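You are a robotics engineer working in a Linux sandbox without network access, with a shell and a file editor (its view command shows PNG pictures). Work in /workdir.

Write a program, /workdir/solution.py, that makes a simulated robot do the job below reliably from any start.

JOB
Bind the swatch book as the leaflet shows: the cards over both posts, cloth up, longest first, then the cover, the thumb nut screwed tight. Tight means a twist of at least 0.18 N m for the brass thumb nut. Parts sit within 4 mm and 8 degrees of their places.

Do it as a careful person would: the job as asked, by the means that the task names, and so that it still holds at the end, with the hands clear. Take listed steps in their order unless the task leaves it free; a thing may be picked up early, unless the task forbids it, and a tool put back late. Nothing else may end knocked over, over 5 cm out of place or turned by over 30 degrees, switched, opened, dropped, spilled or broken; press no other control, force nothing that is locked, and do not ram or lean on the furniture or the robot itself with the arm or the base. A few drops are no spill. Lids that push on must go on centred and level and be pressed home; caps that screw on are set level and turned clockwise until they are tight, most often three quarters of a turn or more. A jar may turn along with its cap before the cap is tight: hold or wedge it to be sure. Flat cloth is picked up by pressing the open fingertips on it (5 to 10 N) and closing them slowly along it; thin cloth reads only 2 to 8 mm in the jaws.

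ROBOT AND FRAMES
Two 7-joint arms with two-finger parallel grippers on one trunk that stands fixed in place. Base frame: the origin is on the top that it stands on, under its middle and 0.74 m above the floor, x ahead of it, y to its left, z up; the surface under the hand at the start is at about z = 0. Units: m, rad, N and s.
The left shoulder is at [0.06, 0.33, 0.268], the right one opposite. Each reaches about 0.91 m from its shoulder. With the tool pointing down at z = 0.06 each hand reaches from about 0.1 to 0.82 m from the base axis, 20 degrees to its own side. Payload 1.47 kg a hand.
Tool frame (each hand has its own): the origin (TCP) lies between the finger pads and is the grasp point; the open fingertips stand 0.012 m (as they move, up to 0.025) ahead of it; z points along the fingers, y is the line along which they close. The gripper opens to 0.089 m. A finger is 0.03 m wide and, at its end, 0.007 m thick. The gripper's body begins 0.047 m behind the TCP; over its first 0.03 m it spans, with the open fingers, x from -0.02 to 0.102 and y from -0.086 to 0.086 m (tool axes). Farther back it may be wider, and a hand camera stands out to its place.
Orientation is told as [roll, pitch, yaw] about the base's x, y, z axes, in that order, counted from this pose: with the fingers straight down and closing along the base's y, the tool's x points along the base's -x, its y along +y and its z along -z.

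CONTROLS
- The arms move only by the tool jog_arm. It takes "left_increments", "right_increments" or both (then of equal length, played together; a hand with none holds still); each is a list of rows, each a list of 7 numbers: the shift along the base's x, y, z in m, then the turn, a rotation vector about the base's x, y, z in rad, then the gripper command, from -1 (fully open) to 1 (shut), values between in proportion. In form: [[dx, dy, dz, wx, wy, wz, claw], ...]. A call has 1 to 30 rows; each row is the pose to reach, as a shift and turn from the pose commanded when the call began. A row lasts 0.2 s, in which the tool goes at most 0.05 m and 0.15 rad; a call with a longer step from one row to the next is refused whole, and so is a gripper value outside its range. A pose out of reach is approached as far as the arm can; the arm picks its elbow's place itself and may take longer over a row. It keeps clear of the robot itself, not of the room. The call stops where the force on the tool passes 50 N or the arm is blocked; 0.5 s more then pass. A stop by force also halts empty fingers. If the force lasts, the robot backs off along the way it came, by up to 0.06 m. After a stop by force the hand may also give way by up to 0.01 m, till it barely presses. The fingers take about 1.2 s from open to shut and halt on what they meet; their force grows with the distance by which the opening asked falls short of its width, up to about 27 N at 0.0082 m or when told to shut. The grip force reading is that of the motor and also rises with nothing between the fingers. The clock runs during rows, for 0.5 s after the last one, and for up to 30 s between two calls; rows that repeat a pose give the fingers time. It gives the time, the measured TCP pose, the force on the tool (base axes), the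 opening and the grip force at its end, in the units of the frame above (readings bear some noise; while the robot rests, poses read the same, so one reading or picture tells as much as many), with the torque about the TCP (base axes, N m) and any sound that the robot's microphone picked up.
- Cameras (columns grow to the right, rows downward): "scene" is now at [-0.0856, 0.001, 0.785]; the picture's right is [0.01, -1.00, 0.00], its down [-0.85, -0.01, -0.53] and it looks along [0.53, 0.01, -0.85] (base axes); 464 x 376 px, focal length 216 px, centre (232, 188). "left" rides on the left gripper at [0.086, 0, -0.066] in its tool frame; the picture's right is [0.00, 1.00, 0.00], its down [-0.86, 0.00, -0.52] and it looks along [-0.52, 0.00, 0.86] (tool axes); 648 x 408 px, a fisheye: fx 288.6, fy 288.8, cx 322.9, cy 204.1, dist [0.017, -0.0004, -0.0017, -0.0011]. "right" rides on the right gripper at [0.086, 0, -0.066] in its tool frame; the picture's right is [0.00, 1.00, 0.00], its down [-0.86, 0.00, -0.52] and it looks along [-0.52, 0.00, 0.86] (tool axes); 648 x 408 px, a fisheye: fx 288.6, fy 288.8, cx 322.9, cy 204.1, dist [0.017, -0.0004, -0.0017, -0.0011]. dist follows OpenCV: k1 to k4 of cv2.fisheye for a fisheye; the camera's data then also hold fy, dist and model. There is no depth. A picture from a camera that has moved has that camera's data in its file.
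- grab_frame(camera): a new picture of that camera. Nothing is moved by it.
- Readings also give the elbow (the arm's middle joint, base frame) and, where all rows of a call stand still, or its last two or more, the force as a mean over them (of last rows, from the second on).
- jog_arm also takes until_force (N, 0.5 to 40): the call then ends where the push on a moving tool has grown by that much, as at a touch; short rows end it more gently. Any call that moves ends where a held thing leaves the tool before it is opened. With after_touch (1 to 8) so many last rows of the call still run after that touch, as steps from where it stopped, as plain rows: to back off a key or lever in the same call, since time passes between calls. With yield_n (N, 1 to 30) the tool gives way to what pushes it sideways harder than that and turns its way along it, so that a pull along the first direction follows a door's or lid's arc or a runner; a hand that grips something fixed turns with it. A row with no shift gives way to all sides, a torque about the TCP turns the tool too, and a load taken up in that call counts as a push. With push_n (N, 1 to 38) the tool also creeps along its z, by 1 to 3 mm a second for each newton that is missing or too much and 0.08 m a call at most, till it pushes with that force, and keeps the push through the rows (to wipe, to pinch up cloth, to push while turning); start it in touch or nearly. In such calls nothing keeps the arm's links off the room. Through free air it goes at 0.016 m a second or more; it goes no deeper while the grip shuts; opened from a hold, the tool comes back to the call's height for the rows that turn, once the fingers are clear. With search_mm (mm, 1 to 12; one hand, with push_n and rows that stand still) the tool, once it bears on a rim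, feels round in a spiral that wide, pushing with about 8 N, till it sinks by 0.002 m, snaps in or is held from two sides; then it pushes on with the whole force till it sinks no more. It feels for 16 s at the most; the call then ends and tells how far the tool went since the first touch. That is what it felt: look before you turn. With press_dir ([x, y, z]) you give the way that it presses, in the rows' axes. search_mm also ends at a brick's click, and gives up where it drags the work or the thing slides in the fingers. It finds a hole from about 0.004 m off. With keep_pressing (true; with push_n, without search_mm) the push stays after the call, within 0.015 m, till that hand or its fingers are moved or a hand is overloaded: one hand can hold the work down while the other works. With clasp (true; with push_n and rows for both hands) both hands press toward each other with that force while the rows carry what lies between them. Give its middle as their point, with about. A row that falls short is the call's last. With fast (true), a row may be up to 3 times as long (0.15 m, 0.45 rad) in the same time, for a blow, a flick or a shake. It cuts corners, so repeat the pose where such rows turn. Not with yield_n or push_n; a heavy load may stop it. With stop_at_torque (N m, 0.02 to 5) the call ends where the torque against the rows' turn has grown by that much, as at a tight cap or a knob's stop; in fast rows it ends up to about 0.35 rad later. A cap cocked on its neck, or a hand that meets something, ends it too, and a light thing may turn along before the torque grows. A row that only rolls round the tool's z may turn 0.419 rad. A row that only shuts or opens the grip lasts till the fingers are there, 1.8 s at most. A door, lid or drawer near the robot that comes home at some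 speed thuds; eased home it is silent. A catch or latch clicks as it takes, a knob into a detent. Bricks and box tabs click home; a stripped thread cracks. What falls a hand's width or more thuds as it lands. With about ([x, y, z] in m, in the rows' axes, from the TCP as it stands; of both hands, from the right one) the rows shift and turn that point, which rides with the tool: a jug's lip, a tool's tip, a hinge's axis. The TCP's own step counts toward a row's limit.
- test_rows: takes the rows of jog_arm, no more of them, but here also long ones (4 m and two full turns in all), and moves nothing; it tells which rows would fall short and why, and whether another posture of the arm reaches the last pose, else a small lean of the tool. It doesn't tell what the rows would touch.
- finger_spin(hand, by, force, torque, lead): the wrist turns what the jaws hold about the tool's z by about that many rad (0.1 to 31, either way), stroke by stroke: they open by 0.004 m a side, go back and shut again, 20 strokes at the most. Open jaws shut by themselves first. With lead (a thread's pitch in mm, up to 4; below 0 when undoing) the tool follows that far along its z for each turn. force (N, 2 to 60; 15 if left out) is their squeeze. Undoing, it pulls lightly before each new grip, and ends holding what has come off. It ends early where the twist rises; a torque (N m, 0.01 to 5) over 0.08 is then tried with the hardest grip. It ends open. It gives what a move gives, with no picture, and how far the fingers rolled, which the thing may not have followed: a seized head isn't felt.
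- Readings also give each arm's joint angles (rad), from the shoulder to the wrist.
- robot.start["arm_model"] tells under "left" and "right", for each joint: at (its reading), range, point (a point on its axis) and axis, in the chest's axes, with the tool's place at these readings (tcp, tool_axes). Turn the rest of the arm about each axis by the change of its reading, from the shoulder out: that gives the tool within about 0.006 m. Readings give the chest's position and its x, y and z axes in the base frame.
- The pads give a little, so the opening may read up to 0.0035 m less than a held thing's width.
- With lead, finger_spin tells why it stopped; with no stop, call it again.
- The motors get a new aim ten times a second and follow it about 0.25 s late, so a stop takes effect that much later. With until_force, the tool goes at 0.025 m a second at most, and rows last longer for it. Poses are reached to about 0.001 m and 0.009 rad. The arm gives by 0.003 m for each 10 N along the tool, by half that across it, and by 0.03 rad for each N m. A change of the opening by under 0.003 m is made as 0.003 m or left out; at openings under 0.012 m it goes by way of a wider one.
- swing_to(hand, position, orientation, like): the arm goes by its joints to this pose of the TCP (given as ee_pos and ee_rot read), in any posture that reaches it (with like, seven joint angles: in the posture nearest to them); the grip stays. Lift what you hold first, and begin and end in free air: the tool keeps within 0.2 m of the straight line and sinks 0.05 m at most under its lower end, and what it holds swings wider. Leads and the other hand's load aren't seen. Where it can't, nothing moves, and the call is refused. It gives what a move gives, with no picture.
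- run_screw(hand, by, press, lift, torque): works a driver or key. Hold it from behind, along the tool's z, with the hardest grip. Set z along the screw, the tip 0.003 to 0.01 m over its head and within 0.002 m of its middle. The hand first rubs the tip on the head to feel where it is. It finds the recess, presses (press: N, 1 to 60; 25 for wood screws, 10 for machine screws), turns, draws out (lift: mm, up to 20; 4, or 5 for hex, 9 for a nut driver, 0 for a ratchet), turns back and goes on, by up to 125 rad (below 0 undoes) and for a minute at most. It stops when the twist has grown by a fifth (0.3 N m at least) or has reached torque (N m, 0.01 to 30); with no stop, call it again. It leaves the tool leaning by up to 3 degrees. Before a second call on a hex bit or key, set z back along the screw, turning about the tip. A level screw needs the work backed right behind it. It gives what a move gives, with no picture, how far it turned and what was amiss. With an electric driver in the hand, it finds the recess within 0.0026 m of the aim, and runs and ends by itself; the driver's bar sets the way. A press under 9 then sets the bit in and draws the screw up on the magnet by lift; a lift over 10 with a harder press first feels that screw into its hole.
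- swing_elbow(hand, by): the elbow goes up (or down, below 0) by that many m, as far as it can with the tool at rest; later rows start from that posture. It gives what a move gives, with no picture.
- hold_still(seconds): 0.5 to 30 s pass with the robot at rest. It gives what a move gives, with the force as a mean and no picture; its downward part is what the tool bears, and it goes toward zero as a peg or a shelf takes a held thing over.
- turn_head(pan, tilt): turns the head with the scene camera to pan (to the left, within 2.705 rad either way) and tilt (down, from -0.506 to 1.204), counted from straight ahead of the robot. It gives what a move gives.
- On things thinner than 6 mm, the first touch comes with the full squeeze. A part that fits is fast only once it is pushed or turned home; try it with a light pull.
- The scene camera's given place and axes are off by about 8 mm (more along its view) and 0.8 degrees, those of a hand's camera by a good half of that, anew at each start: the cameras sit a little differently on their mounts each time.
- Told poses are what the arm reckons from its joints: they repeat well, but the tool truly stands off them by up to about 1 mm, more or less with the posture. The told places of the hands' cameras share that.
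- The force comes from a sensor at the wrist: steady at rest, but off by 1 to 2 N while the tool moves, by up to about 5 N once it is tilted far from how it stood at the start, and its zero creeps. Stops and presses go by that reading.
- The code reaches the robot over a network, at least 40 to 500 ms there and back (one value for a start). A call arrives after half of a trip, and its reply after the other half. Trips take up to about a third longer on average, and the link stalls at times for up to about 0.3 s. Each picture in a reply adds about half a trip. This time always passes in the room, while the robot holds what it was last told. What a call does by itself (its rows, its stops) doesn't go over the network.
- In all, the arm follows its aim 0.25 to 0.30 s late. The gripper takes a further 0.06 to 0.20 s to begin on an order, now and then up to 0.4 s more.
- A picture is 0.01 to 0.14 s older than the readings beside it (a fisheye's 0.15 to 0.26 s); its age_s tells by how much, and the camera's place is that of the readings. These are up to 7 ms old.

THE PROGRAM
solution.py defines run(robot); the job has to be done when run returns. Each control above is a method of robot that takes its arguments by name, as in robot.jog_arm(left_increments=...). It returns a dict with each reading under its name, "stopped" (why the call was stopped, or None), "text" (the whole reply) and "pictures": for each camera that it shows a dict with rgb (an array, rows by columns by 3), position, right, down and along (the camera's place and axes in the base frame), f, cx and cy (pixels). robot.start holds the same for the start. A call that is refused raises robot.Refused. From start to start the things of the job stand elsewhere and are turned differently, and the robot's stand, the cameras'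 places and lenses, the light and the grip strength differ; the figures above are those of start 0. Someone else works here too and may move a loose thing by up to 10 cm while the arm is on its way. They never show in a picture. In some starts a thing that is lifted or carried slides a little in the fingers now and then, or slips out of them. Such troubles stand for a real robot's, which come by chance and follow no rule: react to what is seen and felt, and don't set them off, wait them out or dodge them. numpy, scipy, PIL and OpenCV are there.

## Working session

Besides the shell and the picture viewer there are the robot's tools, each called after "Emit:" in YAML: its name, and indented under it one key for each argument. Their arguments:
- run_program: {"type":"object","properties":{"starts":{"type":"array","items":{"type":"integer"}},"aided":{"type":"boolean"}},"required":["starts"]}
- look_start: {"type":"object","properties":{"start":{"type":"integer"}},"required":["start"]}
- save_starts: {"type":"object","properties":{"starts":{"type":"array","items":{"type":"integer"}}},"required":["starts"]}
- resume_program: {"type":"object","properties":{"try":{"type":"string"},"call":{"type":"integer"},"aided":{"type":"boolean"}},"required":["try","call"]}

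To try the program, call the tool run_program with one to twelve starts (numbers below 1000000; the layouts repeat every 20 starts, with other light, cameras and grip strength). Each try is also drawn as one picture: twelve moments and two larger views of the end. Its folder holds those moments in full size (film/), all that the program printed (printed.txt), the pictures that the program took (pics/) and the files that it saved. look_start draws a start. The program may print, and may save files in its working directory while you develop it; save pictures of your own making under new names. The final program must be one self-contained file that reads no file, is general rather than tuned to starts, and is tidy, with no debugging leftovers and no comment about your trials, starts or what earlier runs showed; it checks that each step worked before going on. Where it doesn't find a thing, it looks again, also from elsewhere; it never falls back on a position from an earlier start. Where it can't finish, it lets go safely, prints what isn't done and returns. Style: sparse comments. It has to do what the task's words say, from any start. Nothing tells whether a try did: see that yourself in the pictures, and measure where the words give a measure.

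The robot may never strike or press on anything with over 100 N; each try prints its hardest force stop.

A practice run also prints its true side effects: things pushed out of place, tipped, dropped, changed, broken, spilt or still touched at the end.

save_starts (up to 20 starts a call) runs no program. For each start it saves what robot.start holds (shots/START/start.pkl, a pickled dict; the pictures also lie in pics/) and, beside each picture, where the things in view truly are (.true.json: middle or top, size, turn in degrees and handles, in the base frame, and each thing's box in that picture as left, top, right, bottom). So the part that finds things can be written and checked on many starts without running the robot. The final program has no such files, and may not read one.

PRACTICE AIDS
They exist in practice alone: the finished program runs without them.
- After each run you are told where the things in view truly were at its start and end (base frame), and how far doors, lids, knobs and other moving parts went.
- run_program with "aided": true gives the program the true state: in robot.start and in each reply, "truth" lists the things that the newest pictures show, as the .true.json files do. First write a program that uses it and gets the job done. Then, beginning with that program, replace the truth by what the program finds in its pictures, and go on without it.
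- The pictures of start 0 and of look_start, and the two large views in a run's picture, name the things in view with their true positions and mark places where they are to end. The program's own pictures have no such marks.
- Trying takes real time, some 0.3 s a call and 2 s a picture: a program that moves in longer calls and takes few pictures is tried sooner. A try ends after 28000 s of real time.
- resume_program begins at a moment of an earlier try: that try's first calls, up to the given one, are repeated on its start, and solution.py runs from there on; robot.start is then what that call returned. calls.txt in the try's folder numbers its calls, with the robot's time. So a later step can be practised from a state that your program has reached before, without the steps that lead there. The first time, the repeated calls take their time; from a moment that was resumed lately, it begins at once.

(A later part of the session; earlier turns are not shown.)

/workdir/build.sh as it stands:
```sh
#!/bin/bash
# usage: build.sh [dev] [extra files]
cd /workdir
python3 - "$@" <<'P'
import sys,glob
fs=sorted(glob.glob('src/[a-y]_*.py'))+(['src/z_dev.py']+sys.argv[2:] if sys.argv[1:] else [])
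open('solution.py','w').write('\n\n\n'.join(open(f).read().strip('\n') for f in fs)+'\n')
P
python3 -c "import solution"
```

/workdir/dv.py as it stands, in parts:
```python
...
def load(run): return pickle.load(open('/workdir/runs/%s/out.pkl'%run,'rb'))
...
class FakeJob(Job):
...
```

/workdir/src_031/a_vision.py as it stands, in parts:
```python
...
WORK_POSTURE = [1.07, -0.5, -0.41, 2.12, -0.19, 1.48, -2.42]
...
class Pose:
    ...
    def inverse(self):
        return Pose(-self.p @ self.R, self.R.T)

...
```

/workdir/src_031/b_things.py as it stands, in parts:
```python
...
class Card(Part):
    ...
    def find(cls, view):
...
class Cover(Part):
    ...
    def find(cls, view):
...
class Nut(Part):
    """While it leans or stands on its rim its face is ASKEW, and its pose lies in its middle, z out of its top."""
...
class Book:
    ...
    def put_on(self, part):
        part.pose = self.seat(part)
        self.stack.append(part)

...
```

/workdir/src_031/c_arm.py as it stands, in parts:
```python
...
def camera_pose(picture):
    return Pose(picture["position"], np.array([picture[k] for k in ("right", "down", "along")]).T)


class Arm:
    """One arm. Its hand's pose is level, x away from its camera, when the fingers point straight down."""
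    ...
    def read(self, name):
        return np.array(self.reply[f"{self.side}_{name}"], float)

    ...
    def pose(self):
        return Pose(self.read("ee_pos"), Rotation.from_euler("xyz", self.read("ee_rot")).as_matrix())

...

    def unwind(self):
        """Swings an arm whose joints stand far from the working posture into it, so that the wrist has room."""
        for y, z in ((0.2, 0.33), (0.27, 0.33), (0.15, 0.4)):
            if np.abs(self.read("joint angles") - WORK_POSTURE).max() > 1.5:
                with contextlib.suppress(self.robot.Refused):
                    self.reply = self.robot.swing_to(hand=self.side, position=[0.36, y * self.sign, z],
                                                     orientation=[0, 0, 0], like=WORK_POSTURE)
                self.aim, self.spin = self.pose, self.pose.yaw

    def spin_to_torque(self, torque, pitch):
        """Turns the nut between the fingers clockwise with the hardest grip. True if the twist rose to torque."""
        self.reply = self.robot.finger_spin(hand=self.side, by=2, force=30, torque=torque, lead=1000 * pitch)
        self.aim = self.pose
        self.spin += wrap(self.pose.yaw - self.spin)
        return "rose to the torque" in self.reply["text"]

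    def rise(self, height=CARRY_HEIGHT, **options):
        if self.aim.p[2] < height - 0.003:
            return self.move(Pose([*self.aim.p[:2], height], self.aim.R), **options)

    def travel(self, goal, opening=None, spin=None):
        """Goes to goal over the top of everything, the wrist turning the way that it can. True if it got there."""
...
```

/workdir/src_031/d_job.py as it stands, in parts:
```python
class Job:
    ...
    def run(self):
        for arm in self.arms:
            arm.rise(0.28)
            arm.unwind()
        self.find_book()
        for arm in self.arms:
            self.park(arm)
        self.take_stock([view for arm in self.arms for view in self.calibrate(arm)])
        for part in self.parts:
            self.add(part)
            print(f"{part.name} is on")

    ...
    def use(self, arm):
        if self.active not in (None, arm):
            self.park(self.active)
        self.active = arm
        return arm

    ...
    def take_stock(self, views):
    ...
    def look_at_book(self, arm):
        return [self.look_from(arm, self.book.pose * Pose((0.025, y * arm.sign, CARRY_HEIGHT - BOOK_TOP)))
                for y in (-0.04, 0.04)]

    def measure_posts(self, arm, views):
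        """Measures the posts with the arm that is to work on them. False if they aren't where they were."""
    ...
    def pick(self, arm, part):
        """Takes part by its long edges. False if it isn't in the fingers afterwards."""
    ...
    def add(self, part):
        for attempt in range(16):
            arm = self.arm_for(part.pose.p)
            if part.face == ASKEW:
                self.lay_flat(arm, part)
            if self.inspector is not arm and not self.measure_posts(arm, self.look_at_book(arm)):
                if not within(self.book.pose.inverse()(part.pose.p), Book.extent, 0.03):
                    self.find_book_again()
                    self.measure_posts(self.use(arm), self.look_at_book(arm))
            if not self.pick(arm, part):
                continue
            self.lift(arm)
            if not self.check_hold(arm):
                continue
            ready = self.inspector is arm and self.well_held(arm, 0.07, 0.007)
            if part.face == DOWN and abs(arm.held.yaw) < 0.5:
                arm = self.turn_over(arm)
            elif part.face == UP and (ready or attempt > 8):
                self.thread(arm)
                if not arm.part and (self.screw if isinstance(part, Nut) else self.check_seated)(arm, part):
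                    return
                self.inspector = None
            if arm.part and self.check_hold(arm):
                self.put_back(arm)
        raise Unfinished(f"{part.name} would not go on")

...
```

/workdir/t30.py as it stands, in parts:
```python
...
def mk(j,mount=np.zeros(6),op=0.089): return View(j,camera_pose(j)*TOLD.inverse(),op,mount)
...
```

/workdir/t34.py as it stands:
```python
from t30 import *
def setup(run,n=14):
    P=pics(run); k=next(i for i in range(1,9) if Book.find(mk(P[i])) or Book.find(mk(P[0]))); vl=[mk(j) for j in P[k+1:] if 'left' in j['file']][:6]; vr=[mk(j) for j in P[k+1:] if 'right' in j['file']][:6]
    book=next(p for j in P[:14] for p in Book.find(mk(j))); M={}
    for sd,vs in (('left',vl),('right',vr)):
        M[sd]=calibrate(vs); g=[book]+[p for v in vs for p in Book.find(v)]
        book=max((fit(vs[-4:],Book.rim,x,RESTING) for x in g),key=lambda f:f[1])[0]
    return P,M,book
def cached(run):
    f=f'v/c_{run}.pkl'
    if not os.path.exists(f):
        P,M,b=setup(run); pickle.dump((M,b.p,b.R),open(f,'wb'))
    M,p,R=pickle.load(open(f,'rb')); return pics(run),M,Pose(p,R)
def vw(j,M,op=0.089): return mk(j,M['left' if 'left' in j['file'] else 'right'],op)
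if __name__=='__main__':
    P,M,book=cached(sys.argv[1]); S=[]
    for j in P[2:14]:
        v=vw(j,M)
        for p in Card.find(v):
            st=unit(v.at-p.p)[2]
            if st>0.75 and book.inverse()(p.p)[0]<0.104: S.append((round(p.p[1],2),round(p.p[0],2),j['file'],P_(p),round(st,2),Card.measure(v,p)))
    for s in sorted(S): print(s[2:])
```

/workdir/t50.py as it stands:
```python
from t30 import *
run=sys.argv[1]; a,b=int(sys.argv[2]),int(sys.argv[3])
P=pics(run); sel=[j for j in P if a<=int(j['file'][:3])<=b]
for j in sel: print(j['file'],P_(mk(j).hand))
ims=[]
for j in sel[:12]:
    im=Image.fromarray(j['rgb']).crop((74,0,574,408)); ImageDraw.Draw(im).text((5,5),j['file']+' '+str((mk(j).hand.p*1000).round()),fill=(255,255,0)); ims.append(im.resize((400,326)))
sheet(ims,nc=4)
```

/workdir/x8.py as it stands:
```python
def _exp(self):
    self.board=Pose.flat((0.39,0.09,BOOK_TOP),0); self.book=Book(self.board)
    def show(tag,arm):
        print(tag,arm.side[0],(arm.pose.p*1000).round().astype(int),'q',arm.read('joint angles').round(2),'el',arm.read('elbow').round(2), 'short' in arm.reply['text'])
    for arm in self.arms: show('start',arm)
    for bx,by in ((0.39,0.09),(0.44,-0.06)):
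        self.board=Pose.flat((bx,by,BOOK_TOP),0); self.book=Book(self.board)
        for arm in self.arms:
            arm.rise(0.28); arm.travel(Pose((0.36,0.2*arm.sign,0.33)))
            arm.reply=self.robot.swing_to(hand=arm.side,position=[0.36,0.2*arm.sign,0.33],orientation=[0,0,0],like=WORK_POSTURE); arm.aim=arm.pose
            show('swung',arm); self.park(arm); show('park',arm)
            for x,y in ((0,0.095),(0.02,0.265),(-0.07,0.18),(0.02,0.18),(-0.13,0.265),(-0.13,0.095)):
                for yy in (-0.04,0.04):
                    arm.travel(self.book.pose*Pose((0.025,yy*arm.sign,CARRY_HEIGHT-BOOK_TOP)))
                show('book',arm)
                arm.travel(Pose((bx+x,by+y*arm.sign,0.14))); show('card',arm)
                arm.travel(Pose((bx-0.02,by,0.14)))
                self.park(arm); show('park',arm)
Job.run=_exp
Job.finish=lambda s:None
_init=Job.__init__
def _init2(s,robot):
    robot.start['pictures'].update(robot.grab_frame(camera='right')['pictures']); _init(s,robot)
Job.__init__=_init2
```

```bash
cd /workdir && python - <<'E'
p='src/c_arm.py'; s=open(p).read()
old=s[s.index('    def unwind(self):'):s.index('    def spin_to_torque')]
new='''    def is_wound(self):
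        return np.abs(self.read("joint angles") - WORK_POSTURE).max() > 1

    def unwind(self):
        """Swings the raised arm into the working posture, in which its joints have room."""
        for y, z in ((0.2, 0.33), (0.27, 0.33), (0.15, 0.4)):
            with contextlib.suppress(self.robot.Refused):
                self.reply = self.robot.swing_to(hand=self.side, position=[0.36, y * self.sign, z],
                                                 orientation=[0, 0, 0], like=WORK_POSTURE)
            self.aim, self.spin = self.pose, self.pose.yaw
            if not self.is_wound():
                break

'''
open(p,'w').write(s.replace(old,new))
p='src/d_job.py'; s=open(p).read()
s=s.replace('''            arm.rise(0.28)
            arm.unwind()
''','''            arm.rise(0.28)
            if arm.is_wound():
                arm.unwind()
''')
s=s.replace('''                    self.measure_posts(self.use(arm), self.look_at_book(arm))
            if not self.pick(arm, part):
''','''                    self.measure_posts(self.use(arm), self.look_at_book(arm))
            if arm.is_wound():  # the shoulder creeps round with each trip to the book
                arm.travel(Pose((0.36, 0.2 * arm.sign, 0.33)))
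                arm.unwind()
                self.measure_posts(arm, self.look_at_book(arm))
            if not self.pick(arm, part):
''')
open(p,'w').write(s)
E
diff -r src_031 src; cat t47.py; sed -n '/^class Part/,/^class Cover/p' src/b_things.py | head -150; sed -n '/^class Book/,$p' src/b_things.py
```

```text
diff -r src_031/c_arm.py src/c_arm.py
78a79,81
>     def is_wound(self):
>         return np.abs(self.read("joint angles") - WORK_POSTURE).max() > 1
> 
80c83
<         """Swings an arm whose joints stand far from the working posture into it, so that the wrist has room."""
---
>         """Swings the raised arm into the working posture, in which its joints have room."""
82,86c85,90
<             if np.abs(self.read("joint angles") - WORK_POSTURE).max() > 1.5:
<                 with contextlib.suppress(self.robot.Refused):
<                     self.reply = self.robot.swing_to(hand=self.side, position=[0.36, y * self.sign, z],
<                                                      orientation=[0, 0, 0], like=WORK_POSTURE)
<                 self.aim, self.spin = self.pose, self.pose.yaw
---
>             with contextlib.suppress(self.robot.Refused):
>                 self.reply = self.robot.swing_to(hand=self.side, position=[0.36, y * self.sign, z],
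>                                                  orientation=[0, 0, 0], like=WORK_POSTURE)
>             self.aim, self.spin = self.pose, self.pose.yaw
>             if not self.is_wound():
>                 break
diff -r src_031/d_job.py src/d_job.py
11c11,12
<             arm.unwind()
---
>             if arm.is_wound():
>                 arm.unwind()
459a461,464
>             if arm.is_wound():  # the shoulder creeps round with each trip to the book
>                 arm.travel(Pose((0.36, 0.2 * arm.sign, 0.33)))
>                 arm.unwind()
>                 self.measure_posts(arm, self.look_at_book(arm))
from t34 import *
for run in ('028_start62','028_start94','025_start34'):
    P,M,book=cached(run); J=FakeJob.__new__(FakeJob); J.board=book; J.book=Book(book); J.parts=[]
    k=3 if run=='028_start94' else 2
    t=time.time(); J.take_stock([vw(j,M) for j in P[k:k+12]]); print(run,'%.0fs'%(time.time()-t),[(p.name[4:9],(p.pose.p[:2]*1000).round().tolist()) for p in J.parts])
class Part:
    """A loose part. Its face is UP or DOWN; either way its pose has z out of the side that lies uppermost."""
    width, grip_at, stands_on = WIDTH, -0.007, RISER_TOP

    def __init__(self, name, pose):
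        self.name, self.pose, self.face = name, pose, UP
        self.missed = self.searched = False
        self.home = Pose.flat([*pose.p[:2], self.stands_on + self.thick], pose.yaw)

    @property
    def extent(self):
        """Its front end, rear end and half width."""
        return HEAD, HEAD - self.length, self.width / 2

    def border(self, margin):
        front, rear, half = self.extent
        sides = box_edges(Z, front + margin, rear - margin, half + margin)
        return self.pose(np.vstack([line(a, b, 0)[:, :3] for a, b, _ in sides]))

    def underside(self):
        front, rear, half = self.extent
        return self.pose(patch(rear, front, -half, half, -self.thick, 0.004))


class Card(Part):
    thick = CARD_THICK

    def __init__(self, pose, length, cloth):
        super().__init__(f"the {length * 1000:.0f} mm card", pose)
        self.length, self.cloth, self.rivals = length, cloth, []

    @staticmethod
    def head(eye=None):
        w = WIDTH / 2
        return np.vstack([line((HEAD, -w + 0.002), (HEAD, w - 0.002), 0),
                          line((CLOTH, w - 0.002), (CLOTH, -w + 0.002), 0),
                          line((HEAD - 0.008, w), (CLOTH + 0.002, w), 1),
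                          line((CLOTH + 0.002, -w), (HEAD - 0.008, -w), 1),
                          arc(0, 0.0035, -1), arc(PIN, 0.003, -1)])

    def outline(self, eye):
        w, tail = WIDTH / 2, max(HEAD - self.length + 0.005, -0.09)
        return np.vstack([self.head(), line((CLOTH - 0.002, w), (tail, w), 0, spacing=0.006),
                          line((tail, -w), (CLOTH - 0.002, -w), 0, spacing=0.006)])

    @classmethod
    def find(cls, view):
        z = RISER_TOP + CARD_THICK
        spots = dark_spots(*view.plan(z))
        gaps = np.linalg.norm(spots[:, None] - spots[None], axis=-1)
        fits = []
        for i, j in zip(*np.nonzero((gaps > 0.017) & (gaps < 0.036))):
            height = np.clip(view.at[2] - (view.at[2] - z) * -PIN / gaps[i, j], 0, 0.09)
            front, rear = at_height(view, spots[i], height), at_height(view, spots[j], height)
            pose = Pose.flat(front, np.arctan2(*(front - rear)[1::-1]))
            if cls.has_head(view, pose):
                pose, support = settled(view, cls.head, pose)
                holes = Edges(view, cls.head()[-24:], pose, 2).support(pose)
                if support > 0.7 and holes > 0.7 and -0.015 < pose.p[2] < 0.11 and cls.has_head(view, pose):
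                    fits.append((pose, support))
        return distinct(view, fits)

    @staticmethod
    def has_head(view, pose):
        middle = view.seen_colours(pose(patch(-0.018, -0.006, -0.009, 0.009, cell=0.003)))
        if len(middle) < 20:
            return False
        white = np.median(middle, 0)
        halves = [np.vstack([middle, view.seen_colours(pose(patch(-0.027, 0.012, y, y + 0.012, cell=0.003)))])
                  for y in (-0.019, 0.007)]
        even = max(np.mean(np.abs(half - white).max(-1) < 0.25 * white.max()) for half in halves)
        bright = white[2] > 0.75 * np.percentile(view.image[::8, ::8, 2], 60)
        return even > 0.85 and bright and white[2] > 0.55 * white[0]

    @staticmethod
    def cloth_colour(view, pose):
        """The cloth's hue and lightness against the white of the head; None where that isn't in view."""
        cloth, white = (view.seen_colours(pose(np.vstack([patch(x, x + 0.004, y, y + 0.016, cell=0.001)
                                                          for y in (-0.022, 0.006)])))
                        for x in (CLOTH - 0.0065, CLOTH + 0.0025))
        if min(len(cloth), len(white)) < 80:
            return None
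        red, green, blue = cloth.mean(0) / (white.mean(0) + 1)
        return np.array([red - green, green - blue, (red + green + blue) / 12])

    @staticmethod
    def measure(view, pose):
        """The card's length, from where its long edges stop; None where that isn't in view."""
        strip = pose(patch(-0.17, CLOTH - 0.003, -0.03, 0.03, cell=0.001))[::-1]
        shade = np.log(cv2.blur(view.colours(strip), (1, 3)) + 20)
        steps = [shade[:, 6:9].mean(1) - shade[:, :3].mean(1), shade[:, -9:-6].mean(1) - shade[:, -3:].mean(1)]
        contrast = np.mean([np.linalg.norm(step, axis=-1) for step in steps], 0)
        ends = np.nonzero(np.convolve(contrast < 0.35 * np.median(contrast[:10]), np.ones(6), "valid") == 6)[0]
        if not len(ends) or not view.sees(strip[:ends[0] + 6]).all():
            return None
        across = np.linalg.norm(np.gradient(shade[:, 10:-10].mean(1), axis=0), axis=-1)
        first = max(ends[0] - 15, 0)
        return HEAD - CLOTH + 0.004 + 0.001 * (first + across[first:ends[0] + 4].argmax())

    def face_at(self, view, pose):
        """Which of its faces this card shows at pose; None if it is another thing."""
        cloth, length = self.cloth_colour(view, pose), self.measure(view, pose)
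        if cloth is None or not self.has_head(view, pose):
            return None
        if cloth[2] > 0.19 and cloth[0] < 0.05 and cloth[0] + cloth[1] < 0.05:
            return DOWN if length is None or abs(length - self.length) < 0.008 else None

        def unlikeness(card):
            longer = min(abs(length - card.length) / 0.008, 1) if length else 0
            elsewhere = np.linalg.norm(pose.p - card.pose.p) > 0.008
            return np.linalg.norm(cloth - card.cloth) / 0.05 + longer + 0.7 * elsewhere

        return UP if min(self.rivals, key=unlikeness) is self else None


class Cover(Part):
class Book:
    extent = BOOK_HEAD, BOOK_HEAD - BOOK_LENGTH, BOOK_WIDTH / 2

    def __init__(self, pose):
        self.pose, self.stack = pose, []

    @property
    def height(self):
        return sum(part.thick for part in self.stack)

    def seat(self, part):
        return self.pose * Pose((self.height + part.thick) * Z)

    def put_on(self, part):
        part.pose = self.seat(part)
        self.stack.append(part)

    @classmethod
    def rim(cls, eye):
        return np.vstack([line(a, b, -1, spacing=0.005) for a, b, _ in box_edges(eye, *cls.extent)])

    def posts(self, eye):
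        low = self.height + 0.002 if self.stack else 0.015
        against_white = bool(self.stack) and isinstance(self.stack[-1], Card)
        edges = []
        for x, radius, high in ((0, 0.003, POST_HEIGHT - 0.002), (PIN, 0.0025, PIN_HEIGHT - 0.006)):
            aside = radius * unit(np.cross(Z, eye - x * X))
            if high > low:
                edges += [upright(x + s * aside[0], s * aside[1], low, high, -s * against_white) for s in (-1, 1)]
        return np.vstack(edges)

    @classmethod
    def find(cls, view):
        """The bare back with its posts."""
        def brass(pose):
            axes = [upright(x, 0, 0.02, high, 0)[:, :3] for x, high in ((0, POST_HEIGHT), (PIN, PIN_HEIGHT))]
            pixels = view.project(pose(np.vstack(axes)))
            nearby = pixels + np.mgrid[-2:3, -2:3].reshape(2, -1).T[:, None]
            return brassiness(view.sample(nearby)).max(0).mean()

        middle = Pose((BOOK_HEAD - BOOK_LENGTH / 2) * X)
        fits = []
        for box in dark_boxes(view, BOOK_TOP, BOOK_WIDTH, BOOK_LENGTH):
            pose, support = fit([view], cls.rim, box * middle.inverse(), LEVEL)
            ways = [pose * middle * Pose.flat((0, 0, 0), yaw) * middle.inverse() for yaw in (0, np.pi)]
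            without, pose = sorted(ways, key=brass)
            if support > 0.7 and brass(pose) > brass(without) + 0.05:
                fits.append((Pose.flat(at_height(view, pose.p, BOOK_TOP), pose.yaw), support))
        return distinct(view, fits)


def within(points, extent, margin=0.0):
    front, rear, half = extent
    x, y = points[..., 0], points[..., 1]
    return (x < front + margin) & (x > rear - margin) & (np.abs(y) < half + margin)


def calibrate(views):
    """Finds how the camera sits on its mount from the cards that several pictures show; None if they disagree."""
    corners = patch(CLOTH, HEAD, -WIDTH / 2, WIDTH / 2, cell=0.023).reshape(-1, 3)
    places, sightings = [], []
    for view in views:
        for pose in Card.find(view):
            gaps = [np.linalg.norm(pose.p[:2] - place[:2]) for place in places]
            if min(gaps, default=1) > 0.025:
                gaps.append(0)
                places.append([*pose.p, pose.yaw])
            sightings.append([view, np.argmin(gaps), pose])
    if len(sightings) < len(places) + 8:
        return None

    def errors(values):
        mount, slack, at = values[:6], values[6:6 + 6 * len(views)], values[6 + 6 * len(views):].reshape(-1, 4)
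        for view, own in zip(views, slack.reshape(-1, 6)):
            view.remount(mount + own * [3e-4, 3e-4, 3e-4, 1e-3, 1e-3, 1e-3])
        laid = [Pose.flat(place[:3], place[3])(corners) for place in at]
        seen = [(view.project(laid[i]) - pixels).ravel() / 0.4 for (view, i, _), pixels in zip(sightings, shown)]
        return np.concatenate([*seen, slack, (at[:, 2] - RISER_TOP - CARD_THICK) / 0.0002, mount / 0.03])

    values = np.r_[np.zeros(6 + 6 * len(views)), np.ravel(places)]
    for loss in ("soft_l1", "cauchy"):
        for sighting in sightings:
            view, _, pose = sighting
            sighting[2] = fit([view], Card.head, Pose.flat(pose.p, pose.yaw), LEVEL, (8, 4, 2, 2))[0]
        shown = [view.project(pose(corners)) for view, _, pose in sightings]
        rays = [view.axes @ (pose.p - view.at) for view, _, pose in sightings]
        values = least_squares(errors, values, loss=loss, x_scale="jac", max_nfev=25).x
        scatter = np.median(np.abs(errors(values)))
        for view in views:
            view.remount(values[:6])
        for sighting, ray in zip(sightings, rays):
            view, _, pose = sighting
            sighting[2] = Pose(view.at + ray @ view.axes, pose.R)
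    return values[:6] if scatter < 1 else None
```

```bash
cd /workdir && cat > t51.py <<'E'
from t34 import *
run='031_start134'
P,M,book=cached(run); J=FakeJob.__new__(FakeJob); J.board=book; J.book=Book(book); J.parts=[]
print([j['file'] for j in P[:18]])
k=next(i for i in range(1,9) if Book.find(mk(P[i])) or Book.find(mk(P[0])))+1
J.take_stock([vw(j,M) for j in P[k:k+12]]); print([(p.name,P_(p.pose)) for p in J.parts],P_(book))
S=dict(M={k:v.tolist() for k,v in M.items()},book=(book.p.tolist(),book.R.tolist()),parts=[(p.pose.p.tolist(),p.pose.R.tolist(),getattr(p,'length',0),np.array(getattr(p,'cloth',[])).tolist()) for p in J.parts])
open('x9.py','w').write('_S=%r\n'%S+'''
def _exp(self):
    self.board=Pose(*map(np.array,_S['book'])); self.book=Book(self.board)
    for arm in self.arms: arm.mount=np.array(_S['M'][arm.side])
    P=[(Pose(np.array(p),np.array(R)),l,np.array(c)) for p,R,l,c in _S['parts']]
    cards=[Card(*x) for x in P[:9]]
    for c in cards: c.rivals=cards
    self.parts=cards+[Cover('the cover',P[9][0]),Nut('the thumb nut',P[10][0])]
    for c in cards[:7]: self.book.put_on(c)
    self.active=self.arms[0]
    for part in self.parts[7:]:
        if isinstance(part,Cover):
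            arm=self.use(self.arms[1]); arm.travel(Pose((0.36,-0.2,0.33)))
            arm.reply=self.robot.swing_to(hand='right',position=[0.36,-0.2,0.33],orientation=[0,0,0],like=[2.84,0.6,-2.6,2.2,0.29,1.48,-3.0]); arm.aim=arm.pose
        print([a.read('joint angles') for a in self.arms])
        self.add(part); print(part.name,'is on',_ST['t'])
Job.run=_exp
_unw=Arm.unwind
def _unw2(s):
    q=s.read('joint angles'); _unw(s); print('UNWIND',s.side,q,s.read('joint angles'),s.reply['stopped'])
Arm.unwind=_unw2
_init=Job.__init__
def _init2(s,robot):
    robot.start['pictures'].update(robot.grab_frame(camera='right')['pictures']); _init(s,robot)
Job.__init__=_init2
''')
E
python t51.py && ./build.sh dev x9.py
```

```text
['000_left.png', '000_right.png', '005_left.png', '007_left.png', '009_left.png', '012_left.png', '014_left.png', '017_left.png', '023_right.png', '025_right.png', '027_right.png', '030_right.png', '032_right.png', '035_right.png', '041_left.png', '043_left.png', '045_left.png', '047_left.png']
[('the 151 mm card', '[341.54 185.24  39.5 ]|[-0.    0.    0.08]'), ('the 140 mm card', '[436.72 -89.39  40.99]|[ 0.   -0.    0.17]'), ('the 131 mm card', '[437.18 354.28  40.97]|[ 0.   -0.    0.15]'), ('the 118 mm card', '[309.45 269.83  39.47]|[ 0.   -0.    0.11]'), ('the 107 mm card', '[438.06  -4.14  39.4 ]|[-0.   -0.    0.09]'), ('the 96 mm card', '[438.31 270.12  38.97]|[-0.   -0.    0.16]'), ('the 85 mm card', '[275.65  -4.73  39.03]|[ 0.    0.   -0.08]'), ('the 74 mm card', '[265.21 354.58  38.03]|[-0.   -0.    0.37]'), ('the 66 mm card', '[436.21 185.63  38.87]|[-0.   0.   0.2]'), ('the cover', '[241.7  -89.87  43.11]|[0.   0.   0.16]'), ('the thumb nut', '[ 309.7  -174.57   42.  ]|[0. 0. 0.]')] [389.71  90.63  37.  ]|[-0.   -0.    0.08]
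```

Emit:
resume_program:
  try: "031_start134"
  call: 261

```text
start 134: the program ran to its end; ended at 712 s after 199 calls; force stops 0; side effects: none; picture: runs/034_start134/film.png
truly, at the start (base frame, m): green swatch card middle [0.282, 0.185, 0.038], turned -90.0 degrees; orange swatch card middle [0.383, -0.09, 0.038], turned -90.0 degrees; cream swatch card middle [0.389, 0.355, 0.038], turned -90.0 degrees; blue swatch card middle [0.265, 0.27, 0.038], turned -90.0 degrees; yellow swatch card middle [0.4, -0.005, 0.038], turned -90.0 degrees; purple swatch card middle [0.405, 0.27, 0.038], turned -90.0 degrees; teal swatch card middle [0.249, -0.005, 0.038], turned -90.0 degrees; red swatch card middle [0.243, 0.355, 0.038], turned -90.0 degrees; pink swatch card middle [0.422, 0.185, 0.038], turned -90.0 degrees; black book cover middle [0.232, -0.09, 0.04], turned -90.0 degrees; brass thumb nut middle [0.31, -0.175, 0.035], turned -90.0 degrees; swatch book back middle [0.33, 0.09, 0.061], turned -90.0 degrees; swatch book leaflet middle [0.595, 0.065, 0.133], turned -91.0 degrees; swatch work board middle [0.33, 0.09, 0.018], turned -90.0 degrees
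truly, at the end (base frame, m): green swatch card middle [0.33, 0.091, 0.039], turned -90.0 degrees; orange swatch card middle [0.335, 0.091, 0.043], turned -90.0 degrees; cream swatch card middle [0.341, 0.09, 0.047], turned -90.0 degrees; blue swatch card middle [0.347, 0.091, 0.051], turned -90.0 degrees; yellow swatch card middle [0.352, 0.09, 0.055], turned -90.0 degrees; purple swatch card middle [0.357, 0.09, 0.059], turned -90.0 degrees; teal swatch card middle [0.363, 0.091, 0.063], turned -90.0 degrees; red swatch card middle [0.369, 0.091, 0.067], turned -90.0 degrees; pink swatch card middle [0.373, 0.091, 0.071], turned -90.0 degrees; black book cover middle [0.379, 0.091, 0.077], turned -90.0 degrees; brass thumb nut middle [0.39, 0.09, 0.088], turned -133.0 degrees; teal t-shirt middle [0.478, 0.604, 0.036], its own corners (two of the hem, then the upper outer ends) [[0.469, 0.622, 0.025], [0.463, 0.601, 0.005], [0.538, 0.585, 0.005], [0.373, 0.58, 0.012]], the middle of its top edge [0.474, 0.542, 0.005], 19% lying open; sample basket middle [0.47, 0.6, 0.03], turned -90.0 degrees; checked neckerchief middle [0.492, -0.419, 0.021], its own corners [[0.464, -0.456, 0.001], [0.391, -0.37, 0.004], [0.465, -0.356, 0.025], [0.62, -0.507, 0.001]], 26% lying open; swatch book back middle [0.33, 0.09, 0.061], turned -90.0 degrees; swatch work board middle [0.33, 0.09, 0.018], turned -90.0 degrees
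[array([ 2.51,  0.19, -2.01,  2.4 ,  0.23,  0.84, -2.81]), array([ 1.13, -1.13, -0.66,  2.63, -0.59,  1.55, -2.32])]
UNWIND left [ 2.8   0.64 -2.6   2.23  0.32  1.48 -3.06] [ 1.01 -0.58 -0.44  2.22 -0.24  1.47 -2.48] None
the 74 mm card is on 410.1
[array([ 1.  , -0.09, -0.49,  2.4 , -0.06,  0.81, -2.59]), array([ 1.13, -1.13, -0.66,  2.63, -0.59,  1.55, -2.32])]
the 66 mm card is on 433.6
[array([ 0.6 , -1.12, -0.79,  2.54, -0.69,  1.56, -2.96]), array([ 2.8 ,  0.64, -2.6 ,  2.22,  0.31,  1.49, -3.06])]
UNWIND right [ 2.05 -1.24 -0.8   2.14 -0.83  1.96 -1.81] [ 1.   -0.59 -0.44  2.22 -0.24  1.46 -2.48] None
the cover is on 488.9
[array([ 0.6 , -1.12, -0.79,  2.54, -0.69,  1.56, -2.96]), array([ 1.09,  0.27, -0.28,  1.97,  0.1 ,  0.91, -2.39])]
the thumb nut is tightened with 0.28 N m
the thumb nut is on 708.0
```

```bash
cd /workdir; cat runs/034_start134/printed.txt; head -60 runs/034_start134/log.txt | cut -c1-230
```

```text
[array([ 2.51,  0.19, -2.01,  2.4 ,  0.23,  0.84, -2.81]), array([ 1.13, -1.13, -0.66,  2.63, -0.59,  1.55, -2.32])]
UNWIND left [ 2.8   0.64 -2.6   2.23  0.32  1.48 -3.06] [ 1.01 -0.58 -0.44  2.22 -0.24  1.47 -2.48] None
the 74 mm card is on 410.1
[array([ 1.  , -0.09, -0.49,  2.4 , -0.06,  0.81, -2.59]), array([ 1.13, -1.13, -0.66,  2.63, -0.59,  1.55, -2.32])]
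the 66 mm card is on 433.6
[array([ 0.6 , -1.12, -0.79,  2.54, -0.69,  1.56, -2.96]), array([ 2.8 ,  0.64, -2.6 ,  2.22,  0.31,  1.49, -3.06])]
UNWIND right [ 2.05 -1.24 -0.8   2.14 -0.83  1.96 -1.81] [ 1.   -0.59 -0.44  2.22 -0.24  1.46 -2.48] None
the cover is on 488.9
[array([ 0.6 , -1.12, -0.79,  2.54, -0.69,  1.56, -2.96]), array([ 1.09,  0.27, -0.28,  1.97,  0.1 ,  0.91, -2.39])]
the thumb nut is tightened with 0.28 N m
the thumb nut is on 708.0
2 371.3 travel<look_at_book<add l [415.1  50.4 139.7] rot[-0.002, 0.002, -0.002] F[0.0, -0.4, 0.1] T[0.06, 0.0, 0.0] op88.8 [] 
3   pic 0 look_at_book<add<_exp drift [-0.38  0.23 -0.21]
4 372.8 travel<look_at_book<add l [413.9 130.9 140.1] rot[-0.004, -0.005, 0.005] F[0.1, -0.6, 0.1] T[0.08, 0.01, 0.0] op88.8 [] 
5   pic 1 look_at_book<add<_exp drift [-0.05  0.23 -0.11]
5 ## measure_posts -> True left [390.76  90.09  37.  ]|[0.   0.   0.01] sup 0.88 (best 0.88 of 1)
6 375.1 travel<add<_exp l [359.4 200.2 329.1] rot[-0.004, -0.005, 0.005] F[-0.2, -0.8, -0.1] T[0.11, -0.04, 0.0] op88.8 [] 
8 381.1 travel<look_at_book<add l [416.   50.7 139.5] rot[-0.002, -0.003, 0.002] F[0.1, -0.5, 0.0] T[0.08, 0.0, 0.01] op88.8 [] 
9   pic 2 look_at_book<add<_exp drift [-0.1   0.09  0.18]
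10 382.7 travel<look_at_book<add l [416.3 130.1 139.9] rot[-0.002, -0.004, -0.002] F[0.0, -0.4, 0.0] T[0.05, 0.01, 0.01] op88.8 [] 
11   pic 3 look_at_book<add<_exp drift [-0.19  0.09  0.11]
11 ## measure_posts -> True left [391.01  89.8   37.  ]|[-0.  0. -0.] sup 0.90 (best 0.90 of 1)
12 385.4 travel<approach<pick l [258.5 354.3 139.5] rot[-0.002, -0.002, 0.005] F[0.0, -0.4, 0.0] T[0.06, 0.0, 0.01] op69.6 [] 
13   pic 4 approach<pick<add drift [0.12 0.03 0.18]
13 ## spot -> True the 74 mm card face 1 [266.08 355.37  38.22]|[-0.    0.    0.13] (best 0.98 of 2)
14 387.0 approach<pick<add l [258.9 355.2  80.6] rot[0.0, -0.005, -0.002] F[0.1, -0.6, 0.0] T[0.07, 0.01, 0.01] op69.6 [] 
15   pic 5 approach<pick<add drift [-0.01  0.11  0.01]
15 ## spot -> True the 74 mm card face 1 [266.07 355.23  38.43]|[-0.    0.    0.21] (best 0.95 of 2)
16 388.3 pick<add<_exp l [259.7 355.5  71.3] rot[0.0, -0.005, -0.002] F[0.1, -0.5, 0.1] T[0.08, 0.01, 0.0] op69.6 ['until_force'] 
17 389.9 pick<add<_exp l [259.2 355.3  50.8] rot[0.0, -0.003, -0.003] F[0.0, -0.5, 0.0] T[0.07, -0.01, 0.01] op69.6 ['until_force'] 
18 391.7 grip<pick<add l [259.1 355.3  50.8] rot[0.0, -0.003, 0.0] F[0.0, -0.6, 0.4] T[0.06, 0.0, 0.01] op51.6 [] 
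19   pic 6 check_hold<pick<add drift [-0.21  0.02  0.21]
19 ## check_hold -> True [  6.99   0.04 -12.09]|[ 0.27  0.53 -0.02] (best 0.80 of 1)
19 ## pick -> True  (best 0.80 of 1)
20 393.8 rise<lift<add l [259.4 355.  140.1] rot[0.0, -0.003, 0.0] F[-0.2, -0.6, -0.2] T[0.08, -0.03, 0.0] op51.6 [] 
21   pic 7 check_hold<add<_exp drift [-0.26  0.14  0.15]
21 ## check_hold -> True [  7.69   0.14 -12.69]|[ 0.39  0.11 -0.05] (best 0.79 of 1)
22 396.5 travel<thread<add l [384.   89.4 135.4] rot[-0.01, -0.003, 0.002] F[-0.1, -0.5, -0.1] T[0.08, -0.02, 0.0] op51.6 [] 
23   pic 8 check_hold<thread<add drift [-0.26  0.29  0.15]
23 ## check_hold -> True [  7.65   0.19 -12.67]|[ 0.41  0.16 -0.05] (best 0.77 of 31)
24 398.4 thread<add<_exp l [383.8  90.2 128.7] rot[-0.01, -0.003, 0.003] F[0.0, -0.6, -0.1] T[0.09, 0.01, 0.01] op51.6 ['until_force'] 
25 399.2 thread<add<_exp l [383.5  89.4 123.8] rot[-0.01, -0.003, 0.002] F[0.0, -0.5, -0.1] T[0.07, 0.01, 0.01] op51.6 ['until_force'] 
26 399.9 thread<add<_exp l [383.7  89.5 119.7] rot[-0.01, -0.003, 0.002] F[0.0, -0.5, -0.1] T[0.07, 0.0, 0.0] op51.6 ['until_force'] 
27 400.7 thread<add<_exp l [383.8  89.6 117.1] rot[-0.01, -0.003, 0.002] F[0.0, -0.7, -0.1] T[0.1, 0.01, 0.01] op51.6 ['until_force'] 
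28 401.5 thread<add<_exp l [382.8  89.3 113.6] rot[-0.01, -0.003, 0.002] F[-0.2, -0.6, -0.1] T[0.08, -0.03, 0.01] op51.6 ['until_force'] 
29 403.9 lower<thread<add l [383.4  89.9  87.2] rot[-0.01, -0.003, 0.002] F[-0.1, -0.4, 1.0] T[0.1, 0.03, 0.0] op51.6 ['until_force'] stopped in row 9 (left hand): the force on the tool changed by as much / stopped in row 9 (left 
29 ## lower -> True [ 0.08  0.18 37.55]|[-0.16 -0.02  0.07] (best 0.00 of 0)
30   pic 9 check_hold<thread<add drift [-0.11 -0.03  0.29]
30 ## check_hold -> True [  7.71   0.17 -12.56]|[ 0.55 -0.13 -0.03] (best 0.73 of 31)
31 406.1 let_go<thread<add l [383.4  89.8  87.2] rot[-0.01, -0.003, 0.002] F[0.2, -0.5, -0.1] T[0.06, 0.03, 0.0] op63.6 [] 
32 407.1 rise<thread<add l [382.3  90.3 139.6] rot[-0.01, -0.005, 0.0] F[0.0, -0.5, -0.4] T[0.08, -0.01, 0.0] op63.6 [] 
33 408.4 travel<look_at_book<check_seated l [416.5  49.4 139.7] rot[-0.002, -0.002, -0.005] F[0.1, -0.5, -0.1] T[0.07, 0.01, 0.01] op88.8 [] 
34   pic 10 look_at_book<check_seated<add drift [-0.3   0.25  0.07]
35 410.1 travel<look_at_book<check_seated l [416.4 129.6 139.5] rot[-0.002, -0.002, -0.005] F[0.1, -0.4, -0.2] T[0.06, -0.01, 0.01] op88.8 [] 
36   pic 11 look_at_book<check_seated<add drift [-0.16  0.13 -0.07]
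36 ## on_top -> [-0.08  0.19 -1.79  0.43  0.25  0.43] the 74 mm card (best 0.92 of 1)
36 ## measure_posts -> True left [390.66  90.14  37.  ]|[-0.    0.    0.04] sup 0.91 (best 0.91 of 1)
36 ## add -> None  (best 0.91 of 1)
37 411.7 travel<approach<pick l [430.  185.8 139.7] rot[-0.003, -0.002, 0.002] F[-0.3, -0.7, 0.0] T[0.1, -0.04, 0.0] op69.6 [] 
38   pic 12 approach<pick<add drift [-0.07  0.33  0.21]
38 ## spot -> True the 66 mm card face 1 [439.06 185.16  38.5 ]|[-0.   -0.    0.18] (best 1.00 of 2)
39 413.4 approach<pick<add l [432.3 185.7  80.1] rot[-0.002, -0.002, 0.002] F[0.2, -0.7, 0.0] T[0.1, 0.03, 0.02] op69.6 [] 
40   pic 13 approach<pick<add drift [-0.08 -0.07  0.39]
40 ## spot -> True the 66 mm card face 1 [439.01 185.23  38.84]|[-0.   -0.    0.29] (best 0.99 of 3)
41 414.7 pick<add<_exp l [432.3 185.5  71. ] rot[-0.002, -0.002, 0.002] F[-0.1, -0.5, 0.1] T[0.07, -0.02, 0.01] op69.6 ['until_force'] 
42 416.2 pick<add<_exp l [432.5 185.1  51.2] rot[-0.002, -0.002, 0.002] F[-0.2, -0.5, 0.2] T[0.07, -0.03, 0.01] op69.6 ['until_force'] 
43 418.0 grip<pick<add l [432.4 185.1  51.2] rot[-0.002, -0.002, 0.002] F[-0.1, -0.7, 0.4] T[0.09, -0.02, 0.01] op51.6 [] 
44   pic 14 check_hold<pick<add drift [-0.27  0.07  0.19]
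44 ## check_hold -> True [  7.46   0.09 -13.08]|[-0.12 -0.08  0.05] (best 0.79 of 1)
44 ## pick -> True  (best 0.79 of 1)
45 420.3 rise<lift<add l [432.8 185.6 139.6] rot[-0.002, -0.002, 0.002] F[0.0, -0.6, -0.4] T[0.08, 0.0, 0.0] op51.6 [] 
```

```bash
cd /workdir && ./build.sh && cp solution.py sol_035.py && rm -rf src_035 && cp -r src src_035 && awk 'length>120' solution.py | wc -l && diff sol_031.py solution.py; grep -n "#" solution.py; grep -n "open(\|pickle\|truth\|print(" solution.py; python -m pyflakes solution.py 2>&1 | head
```

```text
0
749a750,752
>     def is_wound(self):
>         return np.abs(self.read("joint angles") - WORK_POSTURE).max() > 1
> 
751c754
<         """Swings an arm whose joints stand far from the working posture into it, so that the wrist has room."""
---
>         """Swings the raised arm into the working posture, in which its joints have room."""
753,757c756,761
<             if np.abs(self.read("joint angles") - WORK_POSTURE).max() > 1.5:
<                 with contextlib.suppress(self.robot.Refused):
<                     self.reply = self.robot.swing_to(hand=self.side, position=[0.36, y * self.sign, z],
<                                                      orientation=[0, 0, 0], like=WORK_POSTURE)
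<                 self.aim, self.spin = self.pose, self.pose.yaw
---
>             with contextlib.suppress(self.robot.Refused):
>                 self.reply = self.robot.swing_to(hand=self.side, position=[0.36, y * self.sign, z],
>                                                  orientation=[0, 0, 0], like=WORK_POSTURE)
>             self.aim, self.spin = self.pose, self.pose.yaw
>             if not self.is_wound():
>                 break
820c824,825
<             arm.unwind()
---
>             if arm.is_wound():
>                 arm.unwind()
1268a1274,1277
>             if arm.is_wound():  # the shoulder creeps round with each trip to the book
>                 arm.travel(Pose((0.36, 0.2 * arm.sign, 0.33)))
>                 arm.unwind()
>                 self.measure_posts(arm, self.look_at_book(arm))
11:# Sizes of the things, in m. A part's frame has its origin in the top of its front hole,
12:# x toward its head end and z up; the book's origin is the foot of its threaded post.
153:# An outline is an array of rows: point, tangent and polarity. Polarity 1 says that it is
154:# brighter to the left of the tangent, -1 darker, 0 that the colour changes either way.
698:        self.sign = 1 if side == "left" else -1  # its own side, and the way in which its wrist has room
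834:    # Moving about
859:    # Finding things
990:    # Taking and carrying
1263:    # Putting together
1274:            if arm.is_wound():  # the shoulder creeps round with each trip to the book
682:def footprint(inner, outer, body=False):
832:            print(f"{part.name} is on")
1033:            feet = footprint(half + 0.001, half + gap + 0.008, isinstance(part, Nut))
1197:        feet, plans = footprint(NUT_RADIUS + 0.001, opening / 2 + 0.007, True), []
1419:        print(f"the thumb nut is tightened with {torque:.2f} N m")
1472:        print(f"Stopped: {trouble}. Not done: {', '.join(left)}.")
1476:        print(f"The hands could not be cleared: {trouble}")
python3.13: No module named pyflakes
```

View /workdir/runs/034_start134/film.png

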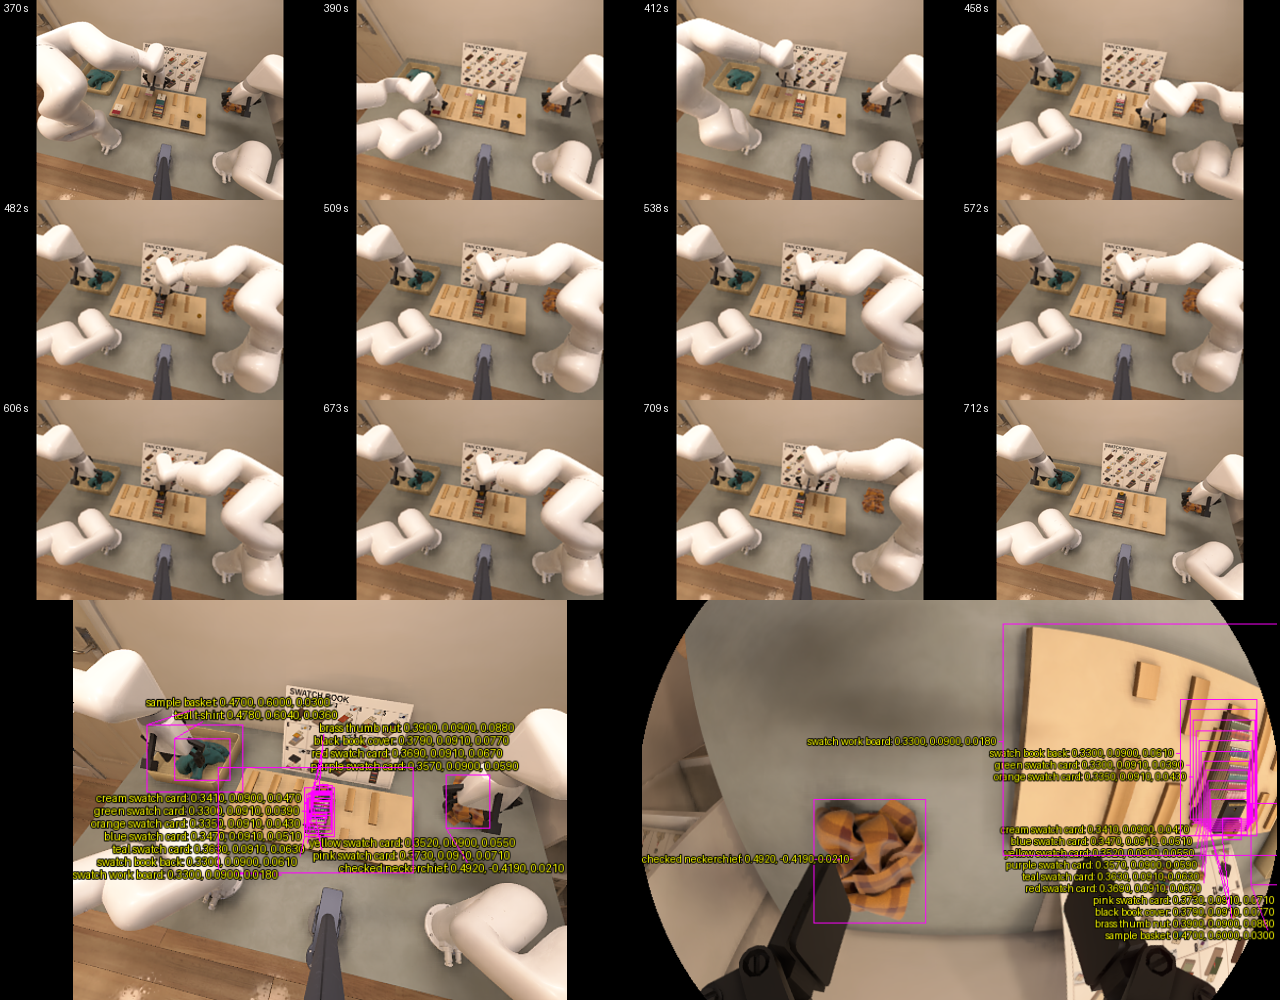

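```bash
cd /workdir && cat > t52.py <<'E'
from t30 import *
for run in sys.argv[1:]:
    fs=sorted(glob.glob(f'runs/{run}/pics/*.json')); out=[]
    for f in fs:
        if 'scene' in f: continue
        j=json.load(open(f)); h=camera_pose(j)*TOLD.inverse(); out.append((os.path.basename(f)[:5],h))
    low=[(n,h) for n,h in out if h.p[2]<0.066]
    print(run,len(out),'pictures; grips at',' '.join('%s(%d,%d)'%(n,h.p[0]*1000,h.p[1]*1000) for n,h in low), '| high:',[n for n,h in out[16:] if h.p[2]>0.2])
E
python t52.py $(ls runs | grep ^031_)
```

```text
031_start122 120 pictures; grips at 053_l(384,85) 067_l(432,-9) 089_r(480,-190) 101_r(432,-8) 123_l(480,254) 151_l(351,169) 183_r(480,-105) 216_l(479,170) 248_r(318,-105) 280_l(307,254) 307_l(479,84) 340_r(281,-189) 366_r(360,-274) | high: []
031_start123 120 pictures; grips at 052_l(384,85) 065_l(432,-9) 087_r(482,-191) 099_r(435,-9) 121_l(480,255) 149_l(351,170) 181_r(482,-105) 214_l(479,169) 246_r(319,-105) 278_l(306,255) 304_l(480,85) 338_r(283,-190) 367_r(362,-275) | high: []
031_start126 120 pictures; grips at 052_l(384,135) 065_l(432,39) 087_r(481,-140) 100_r(433,38) 121_l(479,304) 149_l(350,220) 187_r(482,-55) 219_l(479,220) 252_r(320,-54) 283_l(307,305) 310_l(479,135) 345_r(283,-140) 374_r(362,-225) | high: []
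031_start128 120 pictures; grips at 052_l(386,135) 065_l(433,40) 087_r(480,-140) 100_r(431,40) 121_l(481,306) 149_l(352,221) 181_r(479,-55) 214_l(481,220) 246_r(316,-54) 278_l(308,305) 304_l(481,135) 340_r(280,-140) 366_r(359,-224) | high: []
031_start132 120 pictures; grips at 052_l(384,85) 065_l(432,-10) 086_r(482,-190) 098_r(434,-10) 120_l(480,255) 147_l(351,169) 187_r(482,-105) 219_l(480,170) 251_r(319,-105) 283_l(307,255) 309_l(481,84) 341_r(282,-190) 367_r(360,-275) | high: []
031_start133 120 pictures; grips at 053_l(385,135) 066_l(432,40) 088_r(482,-140) 100_r(434,39) 122_l(481,305) 149_l(352,220) 182_r(481,-55) 214_l(481,219) 247_r(319,-55) 279_l(308,305) 305_l(481,135) 336_r(282,-140) 365_r(360,-224) | high: []
031_start134 119 pictures; grips at 052_l(336,185) 065_l(384,89) 086_r(430,-88) 098_r(381,90) 120_l(431,355) 147_l(304,268) 149_l(304,268) 203_r(430,-4) 235_l(430,270) 267_r(267,-3) | high: []
031_start135 120 pictures; grips at 052_l(385,85) 065_l(433,-9) 087_r(481,-190) 101_r(434,-10) 123_l(480,255) 150_l(351,170) 183_r(482,-105) 217_l(480,170) 250_r(319,-105) 281_l(307,255) 308_l(480,86) 339_r(282,-190) 366_r(360,-276) | high: []
031_start136 120 pictures; grips at 052_l(385,85) 065_l(432,-9) 087_r(480,-189) 100_r(432,-10) 121_l(481,255) 151_l(352,170) 184_r(479,-104) 216_l(480,171) 248_r(317,-104) 280_l(307,255) 312_l(481,85) 347_r(280,-190) 373_r(358,-274) | high: []
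031_start137 120 pictures; grips at 052_l(386,84) 065_l(433,-8) 086_r(482,-190) 098_r(436,-10) 120_l(481,254) 147_l(352,169) 180_r(482,-105) 212_l(480,170) 244_r(320,-105) 276_l(307,253) 306_l(481,84) 340_r(283,-190) 368_r(361,-275) | high: []
031_start138 132 pictures; grips at 053_l(385,84) 075_l(387,84) 087_l(433,-9) 109_r(482,-189) 121_r(433,-9) 142_l(481,254) 170_l(351,169) 202_r(481,-103) 234_l(480,169) 266_r(318,-104) 304_l(307,254) 331_l(481,84) 348_l(475,252) 379_r(282,-189) 412_r(360,-274) | high: []
031_start139 120 pictures; grips at 052_l(334,134) 065_l(382,39) 087_r(432,-139) 099_r(384,40) 121_l(431,304) 148_l(302,219) 181_r(432,-54) 213_l(431,219) 246_r(269,-54) 277_l(258,305) 304_l(430,135) 338_r(232,-139) 369_r(310,-225) | high: []
```

```bash
cd /workdir && python t50.py 031_start134 138 200; cp v/m.png v/m134.png; python t50.py 031_start138 50 80 ; python t50.py 031_start138 328 356
```

```text
138_left.png [415.84 130.5  140.28]|[ 0.01 -0.12  0.46]
140_left.png [317.12 251.14 140.  ]|[0.53 0.07 0.42]
142_left.png [311.31 259.78 110.49]|[1.08 0.15 0.95]
147_left.png [304.72 268.88  50.92]|[1.1  0.14 0.86]
149_left.png [304.72 268.97  50.92]|[1.1  0.14 0.86]
152_left.png [384.38  89.64 135.97]|[1.39 0.7  0.22]
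167_left.png [384.92  90.13  85.59]|[1.2  0.75 0.22]
170_left.png [384.82  89.91 139.76]|[1.25 0.84 0.18]
172_left.png [383.9   90.07 137.17]|[1.63 1.45 0.17]
183_left.png [385.98  90.19  71.04]|[ 0.18  0.97 -0.28]
187_left.png [416.26  50.48 140.36]|[ 0.07 -0.04  0.07]
189_left.png [415.97 130.59 140.2 ]|[ 0.06 -0.06  0.08]
192_right.png [414.58 130.3  140.47]|[-0.16  0.02  0.06]
195_right.png [414.82  49.77 140.02]|[-0.17 -0.01  0.04]
197_right.png [430.23  -4.54 140.14]|[-0.17 -0.03  0.04]
199_right.png [430.49  -4.52  81.9 ]|[-0.17  0.    0.06]
053_left.png [385.6   84.94  51.5 ]|[ 0.01 -0.    0.08]
056_left.png [386.11  84.66 140.51]|[ 0.02 -0.01  0.09]
057_left.png [386.11  84.55 140.51]|[ 0.01 -0.01  0.09]
068_left.png [385.14  84.47 139.85]|[-0.16 -0.03 -0.29]
070_left.png [387.09  84.56  80.51]|[-0.12 -0.07  0.13]
075_left.png [387.32  84.36  51.16]|[-0.12 -0.11  0.13]
077_left.png [387.22  84.61 139.87]|[-0.11 -0.11  0.16]
079_left.png [433.35 -10.43 136.57]|[ 0.05 -0.31  0.08]
331_left.png [481.5   84.02  51.5 ]|[-0.15 -0.26  0.39]
333_left.png [480.61  84.01 140.01]|[-0.16 -0.27  0.39]
334_left.png [480.51  84.01 139.9 ]|[-0.15 -0.27  0.39]
341_left.png [478.79 253.36 139.69]|[-0.17 -0.26  0.04]
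343_left.png [475.61 251.96  78.81]|[-0.15 -0.27  0.02]
348_left.png [475.93 252.36  50.94]|[-0.17 -0.29  0.03]
350_left.png [475.92 252.44 139.62]|[-0.16 -0.28  0.02]
352_left.png [430.28 -10.89 137.8 ]|[ 0.16  1.47 -0.26]
```

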